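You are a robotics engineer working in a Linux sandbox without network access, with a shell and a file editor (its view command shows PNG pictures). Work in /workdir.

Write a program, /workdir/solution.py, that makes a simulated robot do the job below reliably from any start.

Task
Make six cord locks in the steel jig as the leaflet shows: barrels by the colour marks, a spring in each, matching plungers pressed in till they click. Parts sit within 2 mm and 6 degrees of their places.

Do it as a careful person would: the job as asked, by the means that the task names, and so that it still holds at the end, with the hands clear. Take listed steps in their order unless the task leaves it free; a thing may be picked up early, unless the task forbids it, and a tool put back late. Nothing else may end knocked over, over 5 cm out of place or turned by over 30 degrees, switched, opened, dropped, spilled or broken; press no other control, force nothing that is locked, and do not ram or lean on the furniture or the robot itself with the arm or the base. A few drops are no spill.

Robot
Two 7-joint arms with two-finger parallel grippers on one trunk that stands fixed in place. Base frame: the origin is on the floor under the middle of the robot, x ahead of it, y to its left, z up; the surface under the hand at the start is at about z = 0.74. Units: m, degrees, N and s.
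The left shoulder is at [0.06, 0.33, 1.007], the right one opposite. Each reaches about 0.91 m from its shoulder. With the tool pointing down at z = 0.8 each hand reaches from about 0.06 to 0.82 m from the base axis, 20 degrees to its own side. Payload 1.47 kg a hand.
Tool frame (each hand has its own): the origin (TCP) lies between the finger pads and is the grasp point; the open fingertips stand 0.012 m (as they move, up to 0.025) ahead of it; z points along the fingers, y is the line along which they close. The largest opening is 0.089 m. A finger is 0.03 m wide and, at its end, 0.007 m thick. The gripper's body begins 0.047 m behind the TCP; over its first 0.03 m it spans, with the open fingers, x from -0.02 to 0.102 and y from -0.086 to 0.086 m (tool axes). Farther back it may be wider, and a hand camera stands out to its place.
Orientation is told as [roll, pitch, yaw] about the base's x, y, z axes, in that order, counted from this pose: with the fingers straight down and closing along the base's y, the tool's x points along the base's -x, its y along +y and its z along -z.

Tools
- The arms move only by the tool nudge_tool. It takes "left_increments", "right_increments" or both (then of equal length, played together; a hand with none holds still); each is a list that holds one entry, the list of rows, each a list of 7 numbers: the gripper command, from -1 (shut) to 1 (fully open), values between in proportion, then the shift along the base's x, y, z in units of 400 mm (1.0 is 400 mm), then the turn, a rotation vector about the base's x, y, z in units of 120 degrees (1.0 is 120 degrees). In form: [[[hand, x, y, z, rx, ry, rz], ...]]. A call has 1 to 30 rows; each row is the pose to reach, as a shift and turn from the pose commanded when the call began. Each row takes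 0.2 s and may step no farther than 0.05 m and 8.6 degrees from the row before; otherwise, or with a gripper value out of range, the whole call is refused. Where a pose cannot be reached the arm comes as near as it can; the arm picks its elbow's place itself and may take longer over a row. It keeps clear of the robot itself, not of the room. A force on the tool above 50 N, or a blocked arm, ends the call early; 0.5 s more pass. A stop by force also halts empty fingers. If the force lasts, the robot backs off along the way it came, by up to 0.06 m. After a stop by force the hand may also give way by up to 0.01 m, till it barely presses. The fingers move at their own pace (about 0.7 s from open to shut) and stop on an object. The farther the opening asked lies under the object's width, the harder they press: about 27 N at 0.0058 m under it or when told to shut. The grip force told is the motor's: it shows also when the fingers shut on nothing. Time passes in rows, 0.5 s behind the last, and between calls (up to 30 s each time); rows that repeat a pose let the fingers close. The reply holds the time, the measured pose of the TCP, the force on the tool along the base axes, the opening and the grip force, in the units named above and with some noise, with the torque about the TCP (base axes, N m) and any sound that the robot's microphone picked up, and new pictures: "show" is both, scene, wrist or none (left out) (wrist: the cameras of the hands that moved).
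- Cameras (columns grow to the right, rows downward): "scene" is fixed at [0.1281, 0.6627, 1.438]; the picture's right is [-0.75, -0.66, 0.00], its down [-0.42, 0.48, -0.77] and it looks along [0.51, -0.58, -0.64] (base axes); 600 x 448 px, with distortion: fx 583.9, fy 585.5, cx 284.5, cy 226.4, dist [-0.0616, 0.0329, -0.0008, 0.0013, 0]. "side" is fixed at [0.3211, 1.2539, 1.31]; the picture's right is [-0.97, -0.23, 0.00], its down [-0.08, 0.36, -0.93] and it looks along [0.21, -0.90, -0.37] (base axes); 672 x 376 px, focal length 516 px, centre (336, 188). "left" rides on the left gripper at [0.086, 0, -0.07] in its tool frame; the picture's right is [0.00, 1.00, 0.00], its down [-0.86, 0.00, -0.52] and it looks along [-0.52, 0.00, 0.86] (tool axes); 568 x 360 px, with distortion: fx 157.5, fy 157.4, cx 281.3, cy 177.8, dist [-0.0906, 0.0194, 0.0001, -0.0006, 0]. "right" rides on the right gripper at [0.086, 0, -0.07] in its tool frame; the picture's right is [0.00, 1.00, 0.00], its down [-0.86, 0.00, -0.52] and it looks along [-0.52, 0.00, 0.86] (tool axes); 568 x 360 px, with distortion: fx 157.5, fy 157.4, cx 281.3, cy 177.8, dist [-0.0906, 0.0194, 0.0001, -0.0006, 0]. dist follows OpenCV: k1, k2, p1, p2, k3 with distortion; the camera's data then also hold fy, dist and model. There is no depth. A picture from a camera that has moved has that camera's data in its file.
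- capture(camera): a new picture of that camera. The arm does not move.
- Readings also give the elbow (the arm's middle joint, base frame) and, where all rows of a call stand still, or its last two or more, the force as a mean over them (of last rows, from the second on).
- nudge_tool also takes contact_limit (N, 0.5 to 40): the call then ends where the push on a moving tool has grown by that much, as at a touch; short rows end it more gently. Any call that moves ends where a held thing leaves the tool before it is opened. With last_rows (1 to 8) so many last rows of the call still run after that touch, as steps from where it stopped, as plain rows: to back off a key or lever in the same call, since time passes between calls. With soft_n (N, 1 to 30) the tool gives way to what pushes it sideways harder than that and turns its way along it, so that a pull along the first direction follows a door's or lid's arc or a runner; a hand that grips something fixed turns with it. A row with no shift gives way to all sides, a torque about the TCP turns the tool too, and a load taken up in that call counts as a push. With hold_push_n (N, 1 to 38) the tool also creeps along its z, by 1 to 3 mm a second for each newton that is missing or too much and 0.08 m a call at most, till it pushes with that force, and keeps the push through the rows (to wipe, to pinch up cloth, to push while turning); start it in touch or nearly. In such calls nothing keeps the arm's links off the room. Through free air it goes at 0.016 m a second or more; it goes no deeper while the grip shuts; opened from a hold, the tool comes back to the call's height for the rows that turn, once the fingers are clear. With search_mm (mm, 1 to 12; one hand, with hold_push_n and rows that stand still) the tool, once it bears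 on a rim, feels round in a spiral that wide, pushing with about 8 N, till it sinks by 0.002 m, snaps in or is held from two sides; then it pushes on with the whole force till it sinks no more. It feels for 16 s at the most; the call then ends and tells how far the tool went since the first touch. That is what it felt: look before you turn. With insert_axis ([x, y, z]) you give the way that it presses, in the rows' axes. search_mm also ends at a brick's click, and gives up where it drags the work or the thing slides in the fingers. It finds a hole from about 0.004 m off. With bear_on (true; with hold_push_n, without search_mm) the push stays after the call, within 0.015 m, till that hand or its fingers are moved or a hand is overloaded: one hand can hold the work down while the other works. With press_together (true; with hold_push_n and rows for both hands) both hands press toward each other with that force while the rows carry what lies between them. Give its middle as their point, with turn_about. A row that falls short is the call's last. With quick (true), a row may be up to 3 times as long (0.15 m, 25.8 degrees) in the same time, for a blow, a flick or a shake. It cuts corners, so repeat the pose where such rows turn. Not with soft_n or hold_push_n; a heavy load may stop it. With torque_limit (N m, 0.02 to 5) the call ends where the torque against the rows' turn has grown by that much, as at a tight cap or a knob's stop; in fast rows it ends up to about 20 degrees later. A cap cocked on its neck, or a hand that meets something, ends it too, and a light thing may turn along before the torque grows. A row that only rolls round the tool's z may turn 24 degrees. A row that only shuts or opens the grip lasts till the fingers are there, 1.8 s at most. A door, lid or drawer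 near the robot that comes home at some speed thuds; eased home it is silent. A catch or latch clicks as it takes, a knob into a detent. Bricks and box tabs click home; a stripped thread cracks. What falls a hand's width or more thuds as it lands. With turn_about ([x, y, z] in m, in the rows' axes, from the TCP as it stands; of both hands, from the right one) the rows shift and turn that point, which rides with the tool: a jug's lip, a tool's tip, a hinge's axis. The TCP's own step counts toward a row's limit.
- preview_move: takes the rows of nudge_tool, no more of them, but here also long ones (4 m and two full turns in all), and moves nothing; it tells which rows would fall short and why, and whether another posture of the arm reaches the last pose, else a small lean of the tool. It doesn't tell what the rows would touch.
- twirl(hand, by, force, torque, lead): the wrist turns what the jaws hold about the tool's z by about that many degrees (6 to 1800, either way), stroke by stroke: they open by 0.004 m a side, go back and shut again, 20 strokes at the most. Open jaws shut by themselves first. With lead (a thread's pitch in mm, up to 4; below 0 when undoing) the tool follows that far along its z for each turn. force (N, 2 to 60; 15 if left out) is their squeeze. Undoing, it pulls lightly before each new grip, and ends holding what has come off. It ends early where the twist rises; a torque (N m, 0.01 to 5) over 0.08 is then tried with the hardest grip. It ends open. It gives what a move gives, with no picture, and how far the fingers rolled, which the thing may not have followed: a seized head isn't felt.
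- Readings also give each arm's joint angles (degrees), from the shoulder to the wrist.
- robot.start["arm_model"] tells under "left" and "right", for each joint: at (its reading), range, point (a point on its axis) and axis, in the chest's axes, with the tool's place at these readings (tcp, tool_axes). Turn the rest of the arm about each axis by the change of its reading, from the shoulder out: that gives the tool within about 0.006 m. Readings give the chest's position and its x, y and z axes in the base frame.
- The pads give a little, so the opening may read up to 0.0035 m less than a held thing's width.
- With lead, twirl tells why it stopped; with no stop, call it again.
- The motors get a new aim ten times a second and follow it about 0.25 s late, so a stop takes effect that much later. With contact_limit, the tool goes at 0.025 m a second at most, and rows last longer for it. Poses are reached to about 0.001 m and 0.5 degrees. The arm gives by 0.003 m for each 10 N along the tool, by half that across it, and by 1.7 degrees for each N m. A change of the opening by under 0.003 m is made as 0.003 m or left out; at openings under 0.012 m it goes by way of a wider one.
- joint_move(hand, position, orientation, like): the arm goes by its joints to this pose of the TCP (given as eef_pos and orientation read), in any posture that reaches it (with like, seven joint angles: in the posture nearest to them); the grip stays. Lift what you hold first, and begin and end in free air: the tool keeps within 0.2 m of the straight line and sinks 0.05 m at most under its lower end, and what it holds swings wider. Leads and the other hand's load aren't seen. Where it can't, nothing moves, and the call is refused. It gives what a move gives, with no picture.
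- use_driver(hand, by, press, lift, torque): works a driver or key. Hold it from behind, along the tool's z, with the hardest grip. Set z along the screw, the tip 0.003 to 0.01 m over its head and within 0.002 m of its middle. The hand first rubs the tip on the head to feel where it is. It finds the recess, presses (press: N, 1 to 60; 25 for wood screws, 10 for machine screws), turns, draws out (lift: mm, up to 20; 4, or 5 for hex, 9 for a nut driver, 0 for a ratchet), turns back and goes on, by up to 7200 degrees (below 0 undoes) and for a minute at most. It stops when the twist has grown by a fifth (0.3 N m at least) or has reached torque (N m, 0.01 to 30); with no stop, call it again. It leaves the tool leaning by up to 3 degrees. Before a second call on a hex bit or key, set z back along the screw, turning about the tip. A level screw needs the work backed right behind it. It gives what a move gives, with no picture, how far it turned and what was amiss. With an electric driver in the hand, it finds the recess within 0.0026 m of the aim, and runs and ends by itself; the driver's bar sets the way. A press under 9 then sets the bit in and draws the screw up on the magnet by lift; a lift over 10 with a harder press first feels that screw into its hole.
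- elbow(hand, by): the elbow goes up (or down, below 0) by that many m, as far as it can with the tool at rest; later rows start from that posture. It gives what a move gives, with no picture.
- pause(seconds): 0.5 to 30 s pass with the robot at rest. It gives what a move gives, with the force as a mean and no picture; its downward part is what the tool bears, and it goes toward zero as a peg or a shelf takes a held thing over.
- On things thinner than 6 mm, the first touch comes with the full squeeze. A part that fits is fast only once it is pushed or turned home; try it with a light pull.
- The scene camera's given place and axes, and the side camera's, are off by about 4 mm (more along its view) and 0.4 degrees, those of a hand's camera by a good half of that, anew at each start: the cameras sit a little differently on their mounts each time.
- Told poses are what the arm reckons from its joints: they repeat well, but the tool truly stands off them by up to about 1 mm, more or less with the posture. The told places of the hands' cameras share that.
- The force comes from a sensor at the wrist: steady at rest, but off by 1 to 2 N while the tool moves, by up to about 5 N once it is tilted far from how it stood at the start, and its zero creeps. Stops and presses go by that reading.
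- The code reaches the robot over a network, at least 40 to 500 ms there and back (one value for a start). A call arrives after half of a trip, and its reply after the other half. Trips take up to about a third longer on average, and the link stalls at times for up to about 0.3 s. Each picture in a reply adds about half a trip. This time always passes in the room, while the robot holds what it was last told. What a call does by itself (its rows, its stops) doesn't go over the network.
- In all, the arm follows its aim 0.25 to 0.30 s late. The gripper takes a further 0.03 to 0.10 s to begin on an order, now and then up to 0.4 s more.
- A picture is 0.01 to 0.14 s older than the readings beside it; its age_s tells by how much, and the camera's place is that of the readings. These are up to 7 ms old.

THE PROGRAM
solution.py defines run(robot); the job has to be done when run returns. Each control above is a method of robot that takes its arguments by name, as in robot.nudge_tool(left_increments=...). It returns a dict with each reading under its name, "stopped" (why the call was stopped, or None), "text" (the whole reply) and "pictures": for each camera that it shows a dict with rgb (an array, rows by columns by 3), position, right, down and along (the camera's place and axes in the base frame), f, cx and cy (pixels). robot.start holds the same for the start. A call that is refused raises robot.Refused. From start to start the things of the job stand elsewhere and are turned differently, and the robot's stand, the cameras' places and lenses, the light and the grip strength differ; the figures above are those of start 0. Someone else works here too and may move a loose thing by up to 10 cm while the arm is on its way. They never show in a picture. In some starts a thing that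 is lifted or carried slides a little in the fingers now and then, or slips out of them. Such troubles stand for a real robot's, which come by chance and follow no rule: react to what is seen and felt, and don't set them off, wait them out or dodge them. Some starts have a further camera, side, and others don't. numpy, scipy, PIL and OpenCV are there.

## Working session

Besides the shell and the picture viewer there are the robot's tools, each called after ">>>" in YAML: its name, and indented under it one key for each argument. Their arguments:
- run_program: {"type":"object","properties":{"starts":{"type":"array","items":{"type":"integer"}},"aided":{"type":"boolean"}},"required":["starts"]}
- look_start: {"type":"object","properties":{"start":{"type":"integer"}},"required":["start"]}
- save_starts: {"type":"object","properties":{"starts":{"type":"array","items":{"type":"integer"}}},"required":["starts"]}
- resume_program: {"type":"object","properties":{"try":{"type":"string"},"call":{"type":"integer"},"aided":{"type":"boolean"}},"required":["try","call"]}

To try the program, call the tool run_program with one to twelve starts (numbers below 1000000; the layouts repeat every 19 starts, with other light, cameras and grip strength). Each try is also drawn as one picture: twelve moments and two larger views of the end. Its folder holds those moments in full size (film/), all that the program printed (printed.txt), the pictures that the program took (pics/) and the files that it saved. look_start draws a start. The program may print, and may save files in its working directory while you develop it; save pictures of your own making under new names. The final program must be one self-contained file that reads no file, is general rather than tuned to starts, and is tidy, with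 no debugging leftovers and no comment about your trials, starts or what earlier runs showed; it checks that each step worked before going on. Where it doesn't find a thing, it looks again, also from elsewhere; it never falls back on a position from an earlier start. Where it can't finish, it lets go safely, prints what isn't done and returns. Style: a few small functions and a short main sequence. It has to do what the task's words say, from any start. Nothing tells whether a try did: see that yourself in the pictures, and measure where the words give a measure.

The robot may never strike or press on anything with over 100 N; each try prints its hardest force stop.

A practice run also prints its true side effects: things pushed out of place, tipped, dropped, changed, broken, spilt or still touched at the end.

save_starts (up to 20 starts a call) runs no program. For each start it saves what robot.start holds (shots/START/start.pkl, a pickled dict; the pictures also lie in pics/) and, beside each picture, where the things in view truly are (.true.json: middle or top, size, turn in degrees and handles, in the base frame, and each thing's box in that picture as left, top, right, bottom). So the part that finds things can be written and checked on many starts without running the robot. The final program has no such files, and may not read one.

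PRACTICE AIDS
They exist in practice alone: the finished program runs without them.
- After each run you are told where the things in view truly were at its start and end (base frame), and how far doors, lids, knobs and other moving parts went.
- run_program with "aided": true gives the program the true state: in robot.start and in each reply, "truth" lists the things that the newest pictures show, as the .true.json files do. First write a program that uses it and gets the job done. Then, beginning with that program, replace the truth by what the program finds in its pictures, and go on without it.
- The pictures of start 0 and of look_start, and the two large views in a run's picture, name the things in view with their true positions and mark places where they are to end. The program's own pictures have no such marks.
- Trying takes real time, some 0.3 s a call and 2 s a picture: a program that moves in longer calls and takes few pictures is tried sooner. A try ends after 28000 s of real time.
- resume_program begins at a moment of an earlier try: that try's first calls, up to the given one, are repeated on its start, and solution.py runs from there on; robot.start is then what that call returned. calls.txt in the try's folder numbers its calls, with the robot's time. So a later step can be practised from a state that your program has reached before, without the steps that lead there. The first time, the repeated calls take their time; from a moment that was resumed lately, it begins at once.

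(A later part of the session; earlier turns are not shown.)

```bash
cd /workdir; ls; wc -l src/*; cat build.sh; cat lg.sh; cat tmp/exp6.py
```

```text
__pycache__
build.sh
geo.py
lg.sh
lib0.py
lib1.py
pics
runs
shots
solution.py
src
start0
tmp
v.py
  176 src/a_shapes.py
  196 src/b_view.py
  242 src/c_scene.py
  114 src/d_arm.py
  148 src/e_plan.py
  442 src/f_job.py
   73 src/z_debug.py
 1391 total
#!/bin/bash
cd /workdir
if [ "$1" = final ]; then cat src/[a-y]_*.py > solution.py; else cat src/[a-z]_*.py > solution.py; fi
python3 -m py_compile solution.py && wc -l solution.py
#!/bin/bash
# lg.sh run from to [width] [exclude regexp]
awk -F'[][]' -v a=$2 -v b=$3 '$2>=a && $2<=b' $(ls -d /workdir/runs/$1* | head -1)/log.txt | grep -v "^\[[0-9]*\]     [bsp][0-9]" | grep -Ev "${5:- go }" | sed 's/\.0\b//g; s/, /,/g; s/   */ /g' | cut -c1-${4:-170}

_init = Bench.__init__
def _i(self, robot): _init(self, robot); self.progress = [1] * 6
Bench.__init__ = _i
_E = dict(jam={0, 1, 2, 3, 4, 5}, jams=0, tilt={1: 0, 4: 90}, tilt3={2: 0})
_lu = line_up
def line_up(bench, arm, aim, pocket):
    aim = _lu(bench, arm, aim, pocket)
    if arm.load.kind is SPRING and pocket in _E["jam"] and _E["jams"] < 2:
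        _E["jam"].remove(pocket); aim = aim + (*(bench.jig.pose[:3, 0] * 0.0042 + UP * 0.002), 0, 0); arm.go(raised(aim, 0.02))
    return aim
_wrap(None, "pour", lambda r, b, a: (_E.__setitem__("jams", _E["jams"] + 1), _log("   poured", _aim(a.aim))))
_adv = advance
def _tip(bench, pocket, side):
    part = bench.fitted(BARREL, pocket); d = turn("z", side) @ bench.jig.pose[:3, 0]
    way = bench.planner().around(bench.arms, part, turn("z", 90) @ d); arm = way.arm
    arm.opening = way.width + PLAY; bench.travel(arm, raised(way.aim, 0.04)); arm.lower(way.aim[2] + 0.003, 0.005); arm.grip(0)
    pivot = np.append(part.place[:2], 0.757); riding = apply(np.linalg.inv(arm.tool), pivot)
    try: arm.go(raised(arm.aim, 0.006), aim_for(riding, pivot + UP * 0.006, arm.aim[3], arm.aim[4] + (22 if arm.aim[4] < 5 else -22)))
    except Trouble: pass
    arm.lower(arm.aim[2] - 0.003, 0.002); let_go(arm)
    try: inspect(bench, arm, way.aim, pocket)
    finally: print("tipped", pocket, _true(part.place, "barrel")[-40:])
_wrap(None, "reseat", lambda r, b, i: print("reseated", i, _true(b.fitted(BARREL, i).place, "barrel")[-40:]))
def advance(bench):
    for key, count in (("tilt", 2), ("tilt3", 3)):
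        for pocket in list(_E[key]):
            if bench.surveyed and bench.progress[pocket] == count and not bench.unpressed() and not bench.leans: return _tip(bench, pocket, _E[key].pop(pocket))
    return _adv(bench)
```

```bash
cd /workdir; cat src/a_shapes.py src/b_view.py
```

```text
"""Make six flat cord locks in the steel jig: barrels, then springs, then plungers.

The hand cameras find everything by fitting outlines of known shapes. A part
that lies on its side, or that no single grip can bring to its place, is first
set down on a clear spot between the arms. Lengths are in m, angles in degrees.
"""
from copy import copy
from dataclasses import dataclass, replace
from functools import lru_cache, partial
from itertools import product

import cv2
import numpy as np
from scipy.ndimage import binary_fill_holes
from scipy.spatial.transform import Rotation

MM = 0.001
UP = np.array([0.0, 0.0, 1.0])
TABLE = 0.74
BOARD_TOP, SLOT_FLOOR = TABLE + 14 * MM, TABLE + 7 * MM
JIG_TOP, POCKET_FLOOR = TABLE + 20 * MM, TABLE + 10 * MM
BARREL_TOP = POCKET_FLOOR + 30 * MM
OTHER, GREEN, RED, YELLOW, BLUE, DARK, PALE, WIRE = range(8)
COLOURS = {RED: "red", YELLOW: "yellow", BLUE: "blue"}


# ---------------------------------------------------------------- poses and shapes

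def turn(axis, degrees):
    c, s = np.cos(np.radians(degrees)), np.sin(np.radians(degrees))
    return np.roll([[1, 0, 0], [0, c, -s], [0, s, c]], "xyz".index(axis), (0, 1))


def frame(axes=np.eye(3), origin=(0, 0, 0)):
    pose = np.eye(4)
    pose[:3, :3], pose[:3, 3] = axes, origin
    return pose


def apply(pose, points):
    return np.asarray(points) @ pose[:3, :3].T + pose[:3, 3]


def shifted(pose, shift):
    return frame(pose[:3, :3], pose[:3, 3] + shift)


def bearing(vector):
    return np.degrees(np.arctan2(vector[1], vector[0]))


def apart(a, b):
    """Distance between two points as seen from above."""
    return np.hypot(a[0] - b[0], a[1] - b[1])


def box(xs, ys, zs):
    return np.array(list(product(xs, ys, zs)), float) * MM


def lattice(xs, ys, zs, pitch):
    return box(*(np.linspace(low, high, int(abs(high - low) / pitch) + 2) for low, high in (xs, ys, zs)))


def prism(length, width, heights, radius, centre=(0, 0)):
    """Corner points of an upright prism with rounded edges; sizes in mm."""
    arc = np.radians([0, 22.5, 45, 67.5, 90])
    corner = np.c_[length / 2 + radius * (np.cos(arc) - 1), width / 2 + radius * (np.sin(arc) - 1)]
    ring = np.vstack([corner * sign for sign in product((1, -1), repeat=2)]) + centre
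    return np.vstack([np.c_[ring, np.full(len(ring), z)] for z in heights]) * MM


def cord_holes(half_width, height):
    disc = prism(6, 6, [0], 3)[:, [0, 2, 1]]
    return [(disc + (0, side * half_width * MM, height * MM), np.array([0, side, 0])) for side in (1, -1)]


@dataclass(eq=False)
class Kind:
    name: str
    solids: list     # convex pieces about the middle: x is the long way, z is up
    openings: list   # dark patches, each with its outward direction
    rests: list      # the ways it can lie on a level surface, upright first
    grip: float      # the height over its middle at which it is pinched
    depth: float     # how far below that the fingers may reach
    lean: float      # set down leaning by this much, it still rights itself
    seat: float      # the height of its middle when it is let go in the jig

    @property
    def points(self):
        return np.vstack(self.solids)


BARREL = Kind("barrel", [prism(26, 18, (-15, 15), 5)], [(prism(19, 11, [15], 2), UP)] + cord_holes(9, 6),
              [np.eye(3), turn("x", 90), turn("y", 90), turn("x", 180)], 7 * MM, 9 * MM, 8, BARREL_TOP - 15 * MM)
SPRING = Kind("spring", [prism(10, 10, (-9, 9), 5)], [],
              [np.eye(3), turn("x", 90)], 4.5 * MM, 5 * MM, 10, BARREL_TOP + 2.5 * MM)
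PLUNGER = Kind("plunger", [prism(26, 18, (5, 14), 5), prism(18, 10, (-14, 5), 2)], cord_holes(5, -8),
               [np.eye(3), turn("x", 79), turn("y", 79), turn("x", 180)], 9.5 * MM, 9 * MM, 0, BARREL_TOP + 6 * MM)
STAGES = [BARREL, SPRING, PLUNGER]
JIG = prism(276, 62, (-20, 0), 4)
POCKETS = np.array([(44 * i - 110, 6, 0) for i in range(6)]) * MM
MARKS = [prism(23, 11.5, [0], 3, (44 * i - 110, -19)) for i in range(6)]
BOARD_SIZE = (146 * MM, 200 * MM)
CAMERA = np.array([86, 0, -70]) * MM
BODY = np.vstack([lattice((15, 104), (-28, 28), (-90, -47), 15), lattice((-42, 42), (-42, 42), (-200, -77), 22)])
WRIST = np.vstack([lattice((-76, -76), (-90, 90), (-247, -247), 12) + turn("y", -angle)[:, 2] * 60 * MM
                   for angle in range(0, 121, 10)])


@dataclass(eq=False)
class Part:
    kind: Kind
    colour: int
    pose: np.ndarray
    surface: float = TABLE   # the level below which it can't be seen
    quality: float = 1.0     # how well it matches the pictures, from 0 to 1
    examined: bool = False   # whether it was seen from close by
    jammed: bool = False     # whether it is a barrel with a spring stuck aslant in it

    @property
    def place(self):
        return self.pose[:3, 3]

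    @property
    def top(self):
        """The direction of the end that is to be turned up: a jammed barrel has to be emptied."""
        return self.pose[:3, 2] * (-1 if self.jammed else 1)

    @property
    def upright(self):
        return (abs(self.top[2]) if self.kind is SPRING else self.top[2]) > 0.96

    @property
    def model(self):
        return [(solid, self.colour) for solid in self.kind.solids]

    @property
    def solids(self):
        return [np.maximum(apply(self.pose, solid), (-9, -9, self.surface)) for solid in self.kind.solids]


def resting(kind, axes, place, floor):
    """The pose of a part that is turned so and touches a level floor."""
    return frame(axes, (place[0], place[1], floor - (kind.points @ axes[2]).min()))


def reach_of_tips(width):
    """How far the fingertips stand ahead of the TCP: they swing on 55 mm links."""
    return (np.sqrt(55 ** 2 - (width / MM / 2 - 8.9) ** 2) - 30.5) * MM


@lru_cache(64)
def fingers(width):
    """Boxes round the fingers and their links, in the tool's frame."""
    gap, tip = width / MM / 2, reach_of_tips(width) / MM
    pieces = []
    for side in (1, -1):
        pieces += [lattice((-15, 15), (side * gap, side * (gap + 7)), (tip - 17, tip), 4),
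                   lattice((-15, 15), (side * gap, side * (gap + 11)), (tip - 40, tip - 17), 7),
                   np.vstack([lattice((-19, 19), (side * gap, side * (gap + 28)), (tip - 60, tip - 42), 12),
                              lattice((-19, 19), (side * 10, side * (gap + 46)), (tip - 78, -60), 12)])]
    return pieces


def tool_pose(aim):
    """An aim is x, y, z, the heading of the camera's side, and the fingers' tilt toward that heading."""
    return frame(turn("z", aim[3]) @ turn("y", -aim[4]) @ np.diag([1, -1, -1]), aim[:3])


def raised(aim, height):
    return aim + (0, 0, height, 0, 0)


def wrapped(angle, period=360):
    return (angle + period / 2) % period - period / 2


# ---------------------------------------------------------------- pictures

def chroma(rgb):
    """Red and blue against green, as logarithms that don't change with brightness."""
    level = np.log(rgb + 4)
    return level[..., 0] - level[..., 1], level[..., 2] - level[..., 1]


def balanced(rgb):
    """Take out cast and exposure: roughly by the white gripper, then by the green table."""
    rgb = rgb.astype(np.float32)
    rough = rgb[:200] / np.median(rgb[320:350, 250:310], (0, 1)) * 150
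    red, blue = chroma(rough)
    table = rgb[:200][(abs(red + 0.15) < 0.08) & (abs(blue + 0.04) < 0.12) & (rgb[:200, :, 1] > 50)]
    seen = np.median(table, 0) if len(table) > 2000 else np.median(rgb[320:350, 250:310], (0, 1)) * (0.86, 1, 0.96)
    return (rgb * np.array([139, 160, 139]) / seen).astype(np.float32)


def labelled(rgb, hand):
    """Each pixel's colour class."""
    red, blue = chroma(cv2.GaussianBlur(rgb, (0, 0), 0.6))
    hue, strength = np.degrees(np.arctan2(blue + 0.05, red)), np.hypot(red, blue + 0.05)
    red, blue = chroma(cv2.GaussianBlur(rgb, (0, 0), 1.0))
    green, level = -(red + blue) / 2, cv2.GaussianBlur(rgb[..., 1], (0, 0), 0.6)
    label = np.select([(strength > 0.35) & (abs(hue + 5) < 25),
                       (strength > 0.45) & (abs(hue + 86) < 10),
                       (strength > 0.30) & (abs(hue - 133) < 25),
                       (green > 0.085) & (green < 0.26) & (abs(red - blue) < 0.17) & (level > 45),
                       (strength < 0.3) & (level < 95), strength < 0.2],
                      [RED, YELLOW, BLUE, GREEN, DARK, PALE], OTHER).astype(np.uint8)
    for colour in COLOURS:
        label[binary_fill_holes(label == colour) & np.isin(label, (OTHER, DARK))] = colour
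    label[wiry(rgb, np.where(strength > 0.28, 0, green)) & ~grown(strength > 0.28, 2) & ~hand] = WIRE
    return label


def wiry(rgb, green):
    """Small patches that are greyer and darker than the table, or lighter than the black board, round them."""
    def peaks(kind, radius):
        return cv2.GaussianBlur(cv2.morphologyEx(level, kind, disc(radius)), (0, 0), 1.1)

    level, green = np.log(cv2.GaussianBlur(rgb.mean(2), (0, 0), 0.6) + 4), green.clip(0, 0.16)
    table = cv2.morphologyEx(green, cv2.MORPH_CLOSE, disc(10))
    greyer = cv2.GaussianBlur(table - green, (0, 0), 0.8) / 0.028 + peaks(cv2.MORPH_BLACKHAT, 5) / 0.35 > 1
    lighter = (peaks(cv2.MORPH_TOPHAT, 3) > 0.08) & (cv2.morphologyEx(level, cv2.MORPH_OPEN, disc(8)) < np.log(110))
    return binary_fill_holes(cv2.morphologyEx(np.uint8(np.where(table > 0.1, greyer, lighter)), cv2.MORPH_CLOSE, disc(1)))


def disc(radius):
    return cv2.getStructuringElement(cv2.MORPH_ELLIPSE, (2 * int(round(radius)) + 1,) * 2)


def grown(mask, radius):
    return cv2.dilate(mask.astype(np.uint8), disc(radius)) > 0


def fill(canvas, corners, value=1):
    hull = cv2.convexHull(np.int32(np.clip(corners, -4000, 4000) * 16))
    cv2.fillConvexPoly(canvas, hull, value, cv2.LINE_8, 4)
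    return canvas


def sample(image, pixels, how=cv2.INTER_LINEAR):
    flat = np.float32(pixels).reshape(-1, pixels.shape[-2], 2)
    values = cv2.remap(image, flat[..., 0], flat[..., 1], how)
    return values.reshape(pixels.shape[:-1] + image.shape[2:])


class View:
    """A hand camera's picture, with each pixel's colour class and the camera's pose."""

    def __init__(self, picture, tool, width, mount):
        axes = np.column_stack([picture["right"], picture["down"], picture["along"]])
        self.shot, self.pose = (picture, tool, width), frame(axes, picture["position"]) @ mount
        self.focal = np.array([picture["f"], picture.get("fy", picture["f"])])
        self.centre = np.array([picture["cx"], picture["cy"]])
        self.dist = np.asarray(picture.get("dist", np.zeros(5)), float)
        self.rgb = balanced(picture["rgb"])
        hand = grown(self.covered([apply(tool, piece) for piece in fingers(width)]), 1.6)
        hand[285:] = True
        self.label, self.open = labelled(self.rgb, hand), np.uint8(~hand)

    @property
    def eye(self):
        return self.pose[:3, 3]

    def project(self, points):
        x, y, z = np.moveaxis((points - self.eye) @ self.pose[:3, :3], -1, 0)
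        x, y = x / np.maximum(z, 0.005), y / np.maximum(z, 0.005)
        k1, k2, p1, p2, k3 = self.dist
        r2 = np.minimum(x * x + y * y, 9)
        radial = 1 + r2 * (k1 + r2 * (k2 + r2 * k3))
        return np.stack([x * radial + 2 * p1 * x * y + p2 * (r2 + 2 * x * x),
                         y * radial + 2 * p2 * x * y + p1 * (r2 + 2 * y * y)], -1) * self.focal + self.centre

    def ground(self, pixel, height):
        """The point at this height that the pixel shows."""
        plain = cv2.undistortPoints(np.float64([[(pixel - self.centre) / self.focal]]), np.eye(3), self.dist)
        ray = self.pose[:3, :3] @ np.append(plain[0, 0], 1)
        return self.eye + ray * (height - self.eye[2]) / min(ray[2], -0.01)

    def covered(self, solids):
        mask = np.zeros(self.rgb.shape[:2], np.uint8)
        for solid in solids:
            fill(mask, self.project(solid))
        return mask > 0

    def read(self, points):
        """The colour class at each point, and whether the picture shows the point."""
        pixels = self.project(points)
        return sample(self.label, pixels, cv2.INTER_NEAREST), sample(self.open, pixels, cv2.INTER_NEAREST) > 0

    def colours(self, points):
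        return sample(self.rgb, self.project(points))

    def slant(self, point):
        """How far from straight down the camera looks at the point."""
        return np.degrees(np.arctan2(apart(point, self.eye), self.eye[2] - point[2]))

    def scale(self, point):
        return self.focal[0] / ((point - self.eye) @ self.pose[:3, 2])


# ---------------------------------------------------------------- fitting outlines

def rim(view, solid, pose):
    """Points along a convex piece's outline, and the outward direction at each in the picture."""
    pixels = view.project(apply(pose, solid))
    order = cv2.convexHull(np.float32(pixels), returnPoints=False).ravel()
    order = np.append(order, order[0])
    sides = np.diff(pixels[order], axis=0)
    lengths = np.hypot(*sides.T) + 1e-9
    ends = np.append(0, np.cumsum(lengths))
    steps = np.linspace(0, ends[-1], int(np.clip(ends[-1] / 1.5, 8, 300)), endpoint=False)
    points = np.column_stack([np.interp(steps, ends, solid[order, k]) for k in range(3)])
    along = (sides / lengths[:, None])[np.searchsorted(ends, steps, "right") - 1]
    return points, along[:, ::-1] * (1, -1)


def edges(view, model, pose, reach):
    """Outline points, their directions and where the picture has each edge, within reach pixels."""
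    found, steps = [], np.linspace(-reach, reach, 13)
    for solid, colour in model:
        points, normals = rim(view, solid, pose)
        pixels = view.project(apply(pose, points))
        probes = pixels[:, None] + normals[:, None] * steps[:, None]
        colours, labels = sample(view.rgb, probes), sample(view.label, probes, cv2.INTER_NEAREST)
        inside, outside = colours[:, :2].mean(1), colours[:, -2:].mean(1)
        contrast = ((inside - outside) ** 2).sum(1) + 1e-6
        share = ((colours - outside[:, None]) * (inside - outside)[:, None]).sum(2) / contrast[:, None]
        offset = (share.clip(0, 1).mean(1) - 0.5) * 13 * (steps[1] - steps[0])
        good = (labels[:, 0] == colour) & (labels[:, -1] != colour) & (contrast > 20 ** 2)
        good &= sample(view.open, probes, cv2.INTER_NEAREST).all(1)
        found.append(np.c_[points, normals, (pixels * normals).sum(1) + offset][good])
    return np.vstack(found)


def moved(pose, change):
    return frame(Rotation.from_rotvec(change[3:], degrees=True).as_matrix() @ pose[:3, :3], pose[:3, 3] + change[:3] * MM)


def refine(views, model, pose, give, reaches=(4, 3, 2.5, 2.5)):
    """Move a model till its outline meets the edges in the views; also count the edge points that agree.

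    give says how freely it may shift (mm) and turn about x, y and z.
    """
    change, misses = np.zeros(6), np.zeros(0)
    for reach in reaches:
        seen = [(view, edges(view, model, moved(pose, change), reach)) for view in views]

        def misfit(trial):
            now = moved(pose, trial)
            return np.concatenate([(view.project(apply(now, e[:, :3])) * e[:, 3:5]).sum(1) - e[:, 5] for view, e in seen])

        start, first = change, misfit(change)
        slope = np.column_stack([(misfit(start + 0.01 * unit) - first) / 0.01 for unit in np.eye(6)])
        misses, prior = first, np.diag(1 / np.square(give))
        for _ in range(4):
            weighted = slope.T / (1 + (5 * misses / reach) ** 2)
            change = start - np.linalg.solve(weighted @ slope + prior, weighted @ first + prior @ start)
            misses = first + slope @ (change - start)
    return moved(pose, change), int((abs(misses) < 0.7).sum())


def mount_error(views):
    """How the camera sits on the hand against its supposed place, from the outlines of the fingertips."""
    _, tool, width = views[0].shot
    hand, tip, gap = np.linalg.inv(views[0].pose) @ tool, reach_of_tips(width) / MM - 1, width / MM / 2
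    model = [(apply(hand, box((-15, 15), (side * gap, side * (gap + 7.3)), (tip - 16, tip))), DARK) for side in (1, -1)]
    plain = [copy(view) for view in views]
    for view in plain:
        view.pose, view.open = np.eye(4), np.ones_like(view.open)
        view.label = np.uint8(np.where(view.rgb.max(2) < 95, DARK, OTHER))
    return np.linalg.inv(refine(plain, model, np.eye(4), (2.5, 2.5, 2.5, 0.25, 0.25, 0.25), (8, 5, 3, 2.5, 2.5))[0])
```

```bash
cd /workdir; cat src/c_scene.py
```

```text
# ---------------------------------------------------------------- the table as seen from above

CELL, CORNER, CELLS = 2 * MM, np.array([0.1, -0.66]), (480, 740)
CELL_GRID = np.stack(np.indices(CELLS)[::-1], -1)


def cell_of(points):
    """Map pixels (column, row) of points; rows run along x."""
    return ((np.asarray(points)[..., :2] - CORNER) / CELL)[..., ::-1]


def point_of(cells, height):
    places = np.asarray(cells)[..., ::-1] * CELL + CORNER
    return np.concatenate([places, np.full(places.shape[:-1] + (1,), height)], -1)


def lookup(chart, points):
    cells = np.rint(cell_of(points)).astype(int)
    return chart[cells[..., 1].clip(0, CELLS[0] - 1), cells[..., 0].clip(0, CELLS[1] - 1)]


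def footprint(solid):
    return fill(np.zeros(CELLS, np.uint8), cell_of(solid)) > 0


def fused(views, height, hidden=()):
    """For each cell at this height, the share of the views that show each colour class there."""
    points = point_of(CELL_GRID, height).astype(np.float32)
    votes = np.zeros(CELLS + (8,), np.float32)
    for view in views:
        steep = (view.eye[2] - height) / np.linalg.norm(points - view.eye, axis=2)
        near = np.nonzero(steep > 0.5)
        pixels = np.rint(view.project(points[near])).astype(int)
        shown = np.pad(view.open & ~grown(view.covered(hidden), 3), 1)
        columns, rows = (pixels + 1).clip(0, np.array(shown.shape[::-1]) - 1).T
        votes[near + (np.pad(view.label, 1)[rows, columns],)] += shown[rows, columns] * steep[near] ** 4
    return votes / (votes.sum(2, keepdims=True) + 1e-6)


def patches(mask, smallest, largest, height):
    """The middles of the patches whose area, in square mm, lies between the two."""
    _, _, stats, middles = cv2.connectedComponentsWithStats(np.uint8(mask))
    areas = stats[1:, cv2.CC_STAT_AREA] * (CELL / MM) ** 2
    return point_of(middles[1:][(areas >= smallest) & (areas <= largest)], height)


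def find_jig(views):
    """The jig's pose and the colours of its marks: six coloured patches in a row on a pale bar."""
    share = fused(views, JIG_TOP)
    colours = share[..., list(COLOURS)]
    marks = np.array([mark.mean(0) for mark in MARKS])
    steel = box(range(-132, 133, 44), (-19, 6, 24), [0])
    beside = np.vstack([box(range(-110, 111, 44), (-45, 45), [0]), box((-152, 152), (-20, 20), [0])])
    tests = [(colours.max(2), marks, 1), (share[..., PALE] + share[..., WIRE], steel, 1), (share[..., PALE], beside, -1)]
    seeds = patches(colours.max(2) > 0.5, 100, 600, JIG_TOP)
    best, pose = 1.2, None
    for yaw in np.arange(0, 360, 1.5) if len(seeds) else ():
        axes = turn("z", yaw)
        origins = (seeds[:, None] - marks @ axes.T).reshape(-1, 1, 3)
        scores = sum(sign * lookup(chart, origins + spots @ axes.T).mean(1) for chart, spots, sign in tests)
        if scores.max() > best:
            best, pose = scores.max(), frame(axes, origins[scores.argmax(), 0])
    if pose is None:
        return None
    return Jig(pose, [list(COLOURS)[lookup(colours, apply(pose, mark * 0.5 + mark.mean(0) * 0.5)).sum(0).argmax()]
                      for mark in MARKS]).seen_in(views, (6, 4, 3, 2.5))


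@dataclass(eq=False)
class Jig:
    pose: np.ndarray
    colours: list

    def seen_in(self, views, reaches=(4, 3, 2.5, 2.5)):
        """The jig as these views show it, or None if its marks aren't where they were."""
        pose, agreed = refine(views, list(zip(MARKS, self.colours)), self.pose, (8, 8, 1.5, 0.2, 0.2, 4), reaches)
        level = frame(turn("z", bearing(pose[:, 0])), (*pose[:2, 3], JIG_TOP))
        return Jig(level, self.colours) if agreed > 40 else None

    def pocket(self, index):
        return apply(self.pose, POCKETS[index])


def find_board(views):
    """The black board as a list of one solid, or of none."""
    dark = binary_fill_holes(fused(views, BOARD_TOP)[..., DARK] > 0.5)
    outlines = cv2.findContours(opened(dark, disc(4)), cv2.RETR_EXTERNAL, cv2.CHAIN_APPROX_SIMPLE)[0]
    for outline in outlines:
        rectangle = cv2.minAreaRect(outline)
        if np.allclose(np.sort(rectangle[1]) * CELL, BOARD_SIZE, rtol=0.15):
            return [np.vstack([point_of(cv2.boxPoints(rectangle), height) for height in (TABLE, BOARD_TOP)])]
    return []


def opened(mask, shape):
    return cv2.morphologyEx(cv2.morphologyEx(np.uint8(mask), cv2.MORPH_CLOSE, disc(1)), cv2.MORPH_OPEN, shape)


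def clutter(views, known):
    """Heights of whatever else stands on the table: low things, and leaflets that lean back."""
    share = fused(views, TABLE + 5 * MM, known)
    past_edge = np.maximum.accumulate(opened(share[..., GREEN] > 0.5, disc(2))) > 0
    taken = opened((share.sum(2) > 0.5) & (share[..., GREEN] < 0.2) & past_edge, disc(2))
    pale = taken & (share[..., PALE] + share[..., WIRE] > 0.4) & (point_of(CELL_GRID, 0)[..., 0] > 0.71)
    ramp = np.cumsum(np.maximum.accumulate(opened(pale, np.ones((5, 25)))), 0) * CELL * 1.9
    return np.float32(TABLE + np.where(ramp > 0, np.minimum(ramp + 3 * MM, 0.3), taken * 34 * MM))


# ---------------------------------------------------------------- telling parts

PATCH = 45


class Patch:
    """What a view shows round a point, flattened onto the level of that point at 1 mm a pixel."""

    def __init__(self, view, point, colour):
        self.eye, self.point = view.eye, point
        steps = np.arange(-PATCH, PATCH + 1) * MM
        points = point + np.stack([*np.meshgrid(steps, steps), np.zeros((len(steps),) * 2)], -1)
        pixels = view.project(points)
        self.shown = sample(view.open, pixels, cv2.INTER_NEAREST).astype(np.float32)
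        self.colour = sample(np.float32(view.label == colour), pixels) * self.shown
        rivals = sample(np.float32(np.isin(view.label, [c for c in COLOURS if c != colour])), pixels)
        self.evidence = 2 * self.colour - self.shown * (1 - 0.7 * rivals)
        self.level = np.log(sample(view.rgb.max(2), pixels) + 10)

    def drawn(self, solids):
        canvas = np.zeros(self.shown.shape, np.uint8)
        for solid in solids:
            flat = self.eye + (solid - self.eye) * ((self.point[2] - self.eye[2]) / (solid[:, 2:] - self.eye[2]))
            flat = (flat - self.point)[:, :2] / MM + PATCH
            fill(canvas, flat - 0.4 * np.sign(flat - flat.mean(0)))
        return canvas

    def overlap(self, part):
        """Areas that the part's outline and its colour have in common and cover together; the share that is shown."""
        drawn = self.drawn(part.solids)
        together = np.maximum(self.colour, drawn * self.shown) * grown(drawn, 5)
        return (self.colour * drawn).sum(), together.sum(), (self.shown * drawn).sum() / (drawn.sum() + 1)

    def darkness(self, part):
        """How much darker than the rest of it the part is where it should have openings."""
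        holes = [apply(part.pose, hole) for hole, outward in part.kind.openings
                 if (self.eye - part.place) @ (part.pose[:3, :3] @ outward) > 0.03]
        weights = self.drawn(part.solids) * self.colour + 1e-9
        return ((np.average(self.level, weights=weights) - self.level) * self.drawn(holes) * self.shown).sum()


def guesses(colour, point, floors):
    """Every way in which a part of this colour can rest at the point."""
    for kind, floor in product([SPRING] if colour == WIRE else [BARREL, PLUNGER], floors):
        surface = {SLOT_FLOOR: BOARD_TOP, POCKET_FLOOR: JIG_TOP}.get(floor, floor)
        if surface > floor and (kind is BARREL) != (floor == POCKET_FLOOR):
            continue
        for rest in kind.rests[:1] if surface > floor else kind.rests[floor == BOARD_TOP:]:
            standing = abs(rest[2, 2]) > 0.9
            period = (15 if standing else 180) if kind is SPRING else (180 if standing else 360)
            for yaw in range(0, period, 15):
                yield Part(kind, colour, resting(kind, turn("z", yaw) @ rest, point, floor), surface)


def identify(views, colour, point, floors, search=10):
    """The part that best explains the colour near a point; None if no view shows the point."""
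    views = sorted((view for view in views if view.slant(point) < 58 and view.read(point[None])[1]),
                   key=lambda view: view.slant(point))[:3]
    flats = [Patch(view, np.append(point[:2], TABLE + 15 * MM), colour) for view in views]
    scored = []
    for part in guesses(colour, point, floors) if flats else ():
        fit = sum(cv2.matchTemplate(flat.evidence, np.float32(flat.drawn(part.solids)[search:-search, search:-search]),
                                    cv2.TM_CCORR) for flat in flats)
        _, score, _, shift = cv2.minMaxLoc(fit)
        scored.append((score, replace(part, pose=shifted(part.pose, np.append(np.subtract(shift, search), 0) * MM))))
    if not scored:
        return None
    scored.sort(key=lambda entry: -entry[0])
    part = max(scored[:20], key=lambda entry: entry[0] + sum(flat.darkness(entry[1]) for flat in flats))[1]
    if colour != WIRE:
        part.pose = refine(views, part.model, part.pose, (3, 3, 0.3, 0.1, 0.1, 8), (3, 2.5, 2.5))[0]
    common, together, shown = np.transpose([flat.overlap(part) for flat in flats])
    return replace(part, quality=common.sum() / (together.sum() + 1) * min(shown.max() + 0.1, 1))


def likely(part):
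    return part is not None and part.quality > (0.5 if part.kind is SPRING else 0.62)


def convincing(part):
    return likely(part) and (part.kind is SPRING or part.surface == JIG_TOP or part.quality > 0.75)


def find_parts(views, colours, floors_at, hidden, barred):
    """The loose parts of these colours that the views show outside the barred cells, the surest first."""
    shares = [(height, fused(views, height, hidden)) for height in (TABLE + 16 * MM, TABLE + 6 * MM, TABLE + 28 * MM)]
    found, parts = [], []
    for colour, (height, share) in product(colours, shares):
        least, most, level = (20, 500, 0.5) if colour == WIRE else (100, 2500, 0.6)
        for point in patches(share[..., colour] > level, least, most, height):
            if not lookup(barred, point) and all(apart(part.place, point) > 5 * MM for part in found):
                found += filter(likely, [identify(views, colour, point, floors_at(point))])
    for part in sorted(found, key=lambda part: -part.quality):
        if all(apart(part.place, other.place) > (11 if part.kind is SPRING else 17) * MM for other in parts):
            parts.append(part)
    return parts


def contents(view, pose, colour):
    """What a view from above shows in the pocket with this pose: 0 nothing, 1 barrel, 2 with spring, 3 with plunger."""
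    wall, bore = prism(22, 14, [20], 3), box((-6, -3, 0, 3, 6), (-2, 0, 2), [20])
    if (view.read(apply(pose, wall))[0] == colour).mean() < 0.3:
        return 0
    inner, outer = (view.colours(apply(pose, points)).mean() for points in (bore, wall))
    if (view.read(apply(pose, bore))[0] == colour).all() and inner > 0.85 * outer:
        return 3
    return 2 if glint(view, pose) > 23 else 1


def glint(view, pose):
    """How much brighter than most of a barrel's bore the brightest wire in it is."""
    grey = view.colours(apply(pose, lattice((-7, 7), (-3, 3), (13, 13), 0.5))).min(-1)
    return np.percentile(grey, 97) - np.median(grey)


def shows_ring(view, pose):
    """Whether the spring in a barrel shows as a ring, as it does when it stands in its seat."""
    angles = np.radians(range(0, 360, 15))
    circle = np.c_[np.cos(angles), np.sin(angles), 0 * angles] * MM
    middles = lattice((-2.5, 2.5), (-2, 2), (10, 10), 0.5)[::2, None]
    inside, ring, outside = (view.colours(apply(pose, middles + radius * circle)).min(-1) for radius in (2, 4.3, 6.6))
    return (ring.mean(-1) - np.maximum(inside.mean(-1), outside.mean(-1))).max() > 0.32 * glint(view, pose)


def lean_of(view, pose, lock):
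    """Where and how far the colour of the parts in a pocket sticks out of their upright outline."""
    grid = lattice((-22, 22), (-14, 14), (20, 20), 0.7)
    outline = np.uint8(view.covered([solid for part in lock for solid in part.solids]))
    due = sample(outline, view.project(apply(pose, grid)), cv2.INTER_NEAREST) > 0
    shown = view.read(apply(pose, grid))[0] == lock[0].colour
    low, high = np.percentile(grid[shown], (2, 98), 0) - np.percentile(grid[due], (2, 98), 0)
    return pose[:3, :3] @ (low.clip(max=0) + high.clip(min=0))
```

```bash
cd /workdir; cat src/d_arm.py src/e_plan.py
```

```text
# ---------------------------------------------------------------- the arms

OPEN, CRUISE = 0.0888, 0.856
POSTURE = [0, 10, 0, 110, 0, 80, 0]


class Trouble(Exception):
    """A step did not go as planned."""


class Arm:
    def __init__(self, robot, side):
        self.robot, self.side, self.sign = robot, side, 1 if side == "left" else -1
        self.shoulder = np.array([0.06, 0.33 * self.sign, 1.007])
        self.home = np.array([0.38, 0.47 * self.sign, 0.96, 0, 0])
        self.opening, self.mount, self.clicked = OPEN, np.eye(4), False
        self.load, self.tilt = None, 0   # the held part in the tool's frame, and the tilt at which it was taken
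        self.straighten()

    def straighten(self):
        """Go home by the joints, into the posture that leaves them the most room."""
        self.reply = self.robot.joint_move(hand=self.side, position=self.home[:3].tolist(), orientation=[0, 0, 180],
                                           like=POSTURE)
        self.aim = self.home.copy()

    @property
    def contorted(self):
        return (abs(np.array(self.reply[self.side + "_joint angles"])[[0, 2, 4]]) > (75, 75, 115)).any()

    @property
    def tool(self):
        turned = Rotation.from_euler("xyz", self.reply[self.side + "_orientation"], degrees=True).as_matrix()
        return frame(turned @ np.diag([-1, 1, -1]), self.reply[self.side + "_eef_pos"])

    @property
    def width(self):
        return self.reply[self.side + "_width"]

    @property
    def held(self):
        """The part in the fingers, where it now is."""
        return replace(self.load, pose=self.tool @ self.load.pose)

    def unwound(self, aim):
        """The same aim, with its heading counted from the arm's outward direction."""
        outward = bearing(aim[:3] - self.shoulder)
        return np.array([*aim[:3], outward + wrapped(aim[3] - outward), aim[4]])

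    def strain(self, aim):
        """How awkward an aim is for the arm; infinite if it is beyond it."""
        along = tool_pose(aim)[:3, 2]
        wrist = aim[:3] - 0.2468 * along - self.shoulder
        stretch = np.hypot(wrist @ along, np.linalg.norm(np.cross(wrist, along)) - 0.076)
        twist, across = abs(wrapped(aim[3] - bearing(aim[:3] - self.shoulder))), -self.sign * aim[1]
        if not 0.2 < stretch < 0.636 or twist > 135 or across > 0.25 or not -31 <= aim[4] <= 61:
            return np.inf
        return abs(aim[4]) / 20 + (twist / 100) ** 2 + max(stretch - 0.6, 0) / 0.025 + max(across, 0) / 0.1

    def send(self, shifts, turns, **options):
        grip = np.full((len(shifts), 1), self.opening / OPEN * 2 - 1)
        rows = np.hstack([grip, shifts / 0.4, turns / 120]).tolist()
        self.reply = self.robot.nudge_tool(**{self.side + "_increments": [rows]}, **options)
        place, self.clicked = self.tool[:3, 3], self.clicked or "snap" in self.reply["text"]
        self.aim = np.append(place + (self.aim[:3] + shifts[-1] - place).clip(-0.0006, 0.0006), self.aim[3:])

    def go(self, *aims):
        """Move through these aims in straight lines."""
        steps = [self.aim]
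        for aim in aims:
            way = aim - steps[-1]
            count = np.ceil(max(np.linalg.norm(way[:3]) / 0.04, abs(way[3:]).sum() / 7, 1e-3))
            steps += list(np.linspace(steps[-1], aim, int(count) + 1)[1:])
        for batch in np.array_split(steps[1:] + steps[-1:], len(steps) // 22 + 1):
            turns = Rotation.from_matrix([tool_pose(aim)[:3, :3] @ self.tool[:3, :3].T for aim in batch])
            self.send(batch[:, :3] - self.aim[:3], turns.as_rotvec(degrees=True))
            axis = self.tool[:3, 0]
            self.aim[3:] = batch[-1, 3] + wrapped(bearing(axis) - batch[-1, 3]), np.degrees(np.arcsin(axis[2]))
            if self.reply["stopped"]:
                raise Trouble("the move was stopped: " + self.reply["stopped"])
        if not np.allclose(self.tool, tool_pose(aims[-1]), atol=(0.04, 0.04, 0.04, 0.003)):
            raise Trouble("the hand fell short of its aim")

    def shift(self, vector, pace=0.02, **options):
        """Move by so much as the hand stands, in steps no longer than the pace."""
        shifts = np.linspace(np.zeros(3), vector, int(min(np.linalg.norm(vector) / pace + 2, 30)))[1:]
        self.send(shifts, 0 * shifts, **options)

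    def rise(self, height):
        self.shift(height * UP)

    def push(self, height, force, pace):
        """Go straight down to this height, or till the hand meets this force; how far above it the hand ends."""
        self.shift((height - self.aim[2]) * UP, pace, contact_limit=force)
        return self.aim[2] - height

    def lower(self, height, pace):
        """Go down gently; an early touch counts only if it is felt twice."""
        short = self.push(height, 4, pace)
        return short if short < 5 * MM else self.push(height, 4, pace)

    def feel(self, height):
        """Feel round for the hole under the held part and push it in; how far above this height the hand ends."""
        self.send(np.zeros((3, 3)), np.zeros((3, 3)), hold_push_n=9, search_mm=5, insert_axis=[0, 0, -1])
        return self.aim[2] - height

    def grip(self, opening):
        self.opening = opening
        self.send(np.zeros((3, 3)), np.zeros((3, 3)))

    def look(self):
        picture = self.robot.capture(camera=self.side)["pictures"][self.side]
        return View(picture, self.tool, self.width, self.mount)


# ---------------------------------------------------------------- choosing grips

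PLAY = 9 * MM
TILTS = range(-10, 61, 10)


class Relief:
    """The heights of the things on the table, to keep a hand off them."""

    def __init__(self, heights, solids):
        for solid in solids:
            heights = np.where(footprint(solid), np.maximum(heights, np.float32(solid[:, 2].max())), heights)
        self.tight, self.roomy = cv2.dilate(heights, disc(1)), cv2.dilate(heights, disc(3))

    def crowding(self, aim, opening):
        """Nothing where the hand has room, something where it has little, infinite where it would touch."""
        points = apply(tool_pose(aim), np.vstack(fingers(round(opening, 3)) + [BODY] + [WRIST] * int(aim[4] > 35)))
        if (lookup(self.tight, points) > points[:, 2]).any():
            return np.inf
        return 2.0 * (lookup(self.roomy, points) > points[:, 2]).any()


def headings(part):
    """The headings at which level jaws lie flat against the part."""
    if part.kind is SPRING and part.upright:
        return list(range(0, 360, 15))
    return [bearing(axis) + side for axis in part.pose[:3, :3].T if abs(axis[2]) < 0.3 for side in (90, -90)]


def faced(part, heading):
    """A spring has no top: count as its top the upper end, or the one that points away from this heading."""
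    if part.kind is SPRING and part.pose[:3, 2] @ (turn("z", heading)[:, 0] - 2 * UP) > 0:
        return replace(part, pose=part.pose @ frame(turn("x", 180)))
    return part


def pinch(part, heading, tilt, edgewise=False):
    """The aim at which the pads hold the part, if need be with their very edge, and its width between them."""
    points, axes = apply(part.pose, part.kind.points), tool_pose((0, 0, 0, heading, tilt))[:3, :3]
    across, end = points @ axes[:, 1], faced(part, heading).top
    spot = part.place + (UP if part.kind is BARREL and end[2] < -0.7 else end) * part.kind.grip
    spot += axes[:, 1] * ((across.max() + across.min()) / 2 - spot @ axes[:, 1])
    depth, (sine, _, cosine) = min(spot[2] - points[:, 2].min() - 1.5 * MM, part.kind.depth), abs(axes[2])
    inset = 1.5 * MM if edgewise else depth / (sine + cosine)
    on_pad = (np.sign(tilt) * (inset - 15 * MM), 0, reach_of_tips(np.ptp(across)) - (depth - inset * sine) / cosine)
    return aim_for(on_pad, spot, heading, tilt), np.ptp(across)


def aim_for(riding, point, heading, tilt):
    """The aim that brings a point that rides with the tool to this point."""
    return np.array([*(point - tool_pose((0, 0, 0, heading, tilt))[:3, :3] @ riding), heading, tilt])


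def in_hand(part, aim):
    return replace(part, pose=np.linalg.inv(tool_pose(aim)) @ faced(part, aim[3]).pose, surface=-np.inf)


@dataclass(eq=False)
class Way:
    """A way to stand over something of this width with a hand."""
    cost: float
    arm: Arm
    aim: np.ndarray
    width: float
    edgewise: bool = False

    def resembles(self, arm, aim):
        return (arm is self.arm and apart(aim, self.aim) < 0.03
                and abs(wrapped(aim[3] - self.aim[3])) < 40 and abs(aim[4] - self.aim[4]) < 15)


def cheapest(ways):
    return min((way for way in ways if way and way.cost < np.inf), key=lambda way: way.cost, default=None)


class Planner:
    """Weighs the ways to take one part and to put it somewhere; a way like one that has failed costs more."""

    def __init__(self, relief, failures):
        self.relief, self.failures = relief, failures

    def way(self, arm, aim, width, extra=0):
        cost = arm.strain(aim) + extra + 3 * sum(way.resembles(arm, aim) for way in self.failures)
        if cost < np.inf:
            cost += self.relief.crowding(aim, width + PLAY)
        return Way(cost, arm, arm.unwound(aim), width)

    def grip(self, arms, part, put):
        """The way to take the part that costs least, together with the way that put finds to put it down."""
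        ways, best = [], None
        for heading, tilt, edgewise in product(headings(part), TILTS, (False, True)):
            aim, width = pinch(part, heading, tilt, edgewise)
            ways += [replace(self.way(arm, aim, width, 6 * edgewise), edgewise=edgewise) for arm in arms]
        for way in sorted(ways, key=lambda way: way.cost):
            if way.cost >= (best.cost if best else np.inf):
                break
            then = put(way.arm, in_hand(part, way.aim), way.width, way.aim[4])
            best = cheapest([best, then and replace(way, cost=way.cost + then.cost)])
        return best

    def into(self, jig, pocket, arm, load, width, tilt):
        """The best way to bring an upright part to its place in the jig.

        A spring jams unless it is let go in the middle of the oblong bore, so the jaws should close along that.
        """
        middle = np.append(jig.pocket(pocket)[:2], load.kind.seat)
        if load.kind is SPRING:
            turns = [(angle, 4 * abs(np.cos(np.radians(angle)))) for angle in range(0, 360, 30)]
        else:
            turns = [(angle + 90 * (width > 22 * MM), 0) for angle in (0, 180)]
        return cheapest(self.way(arm, aim_for(load.place, middle, bearing(jig.pose[:, 0]) + angle, tilt), width, extra)
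                        for angle, extra in turns)

    def upon(self, arms, jig, pocket):
        """The best way to stand on a plunger in the jig with the lowest edge of the shut fingertips."""
        top, ways = np.append(jig.pocket(pocket)[:2], PLUNGER.seat + 14 * MM), []
        for arm, angle, tilt in product(arms, range(0, 360, 90), range(0, 61, 10)):
            edge = (-15 * MM * np.sign(tilt), 0, reach_of_tips(0))
            aim = aim_for(edge, top, bearing(jig.pose[:, 0]) + angle, tilt)
            ways.append(self.way(arm, aim, 0, tilt / 20 + 0.7 * (apart(aim, arm.aim) > 0.15)))
        return cheapest(ways)

    def around(self, arms, part, lean):
        """The best way to close the jaws on a part in the jig, along its lean if that can be done."""
        return cheapest(self.way(arm, *pinch(part, heading, tilt), 3 * abs(np.cos(np.radians(heading - bearing(lean)))))
                        for arm, heading, tilt in product(arms, headings(part), range(0, 31, 10)))

    def onto(self, spots, arm, load, width, tilt):
        """The best way to set a part down on one of these spots: upright, or else a step nearer to that."""
        up = tool_pose((0, 0, 0, 0, tilt))[:3, :3] @ load.top
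        lean, slack = np.degrees(np.arctan2(up[0], up[2])), load.kind.lean
        if up[2] < -0.7:
            swings = [(80, 5), (-80, 5), (60, 6), (-60, 6)]
        elif abs(up[1]) > 0.7:
            swings = [(0, 12)]
        else:
            swings = [(lean, 0), (lean - np.sign(lean) * slack, 1.5)] + [(0, 12)] * int(abs(lean) > 60)
        ways = []
        for (swing, extra), heading, spot in product(swings, range(0, 360, 45), spots):
            axes = tool_pose((0, 0, 0, heading, tilt + swing))[:3, :3]
            pose = resting(load.kind, axes @ load.pose[:3, :3], spot, TABLE)
            aim = aim_for(load.place, pose[:3, 3], heading, tilt + swing)
            drop = max(TABLE + 1.5 * MM - aim[2] - (fingers(round(width, 3))[0] @ axes[2]).min(), 0)
            if drop < (5 * MM if extra < 5 else 15 * MM):
                ways.append(self.way(arm, raised(aim, drop), width, extra + drop / 0.003 + 2 * axes[0] @ load.top))
        return cheapest(ways)
```

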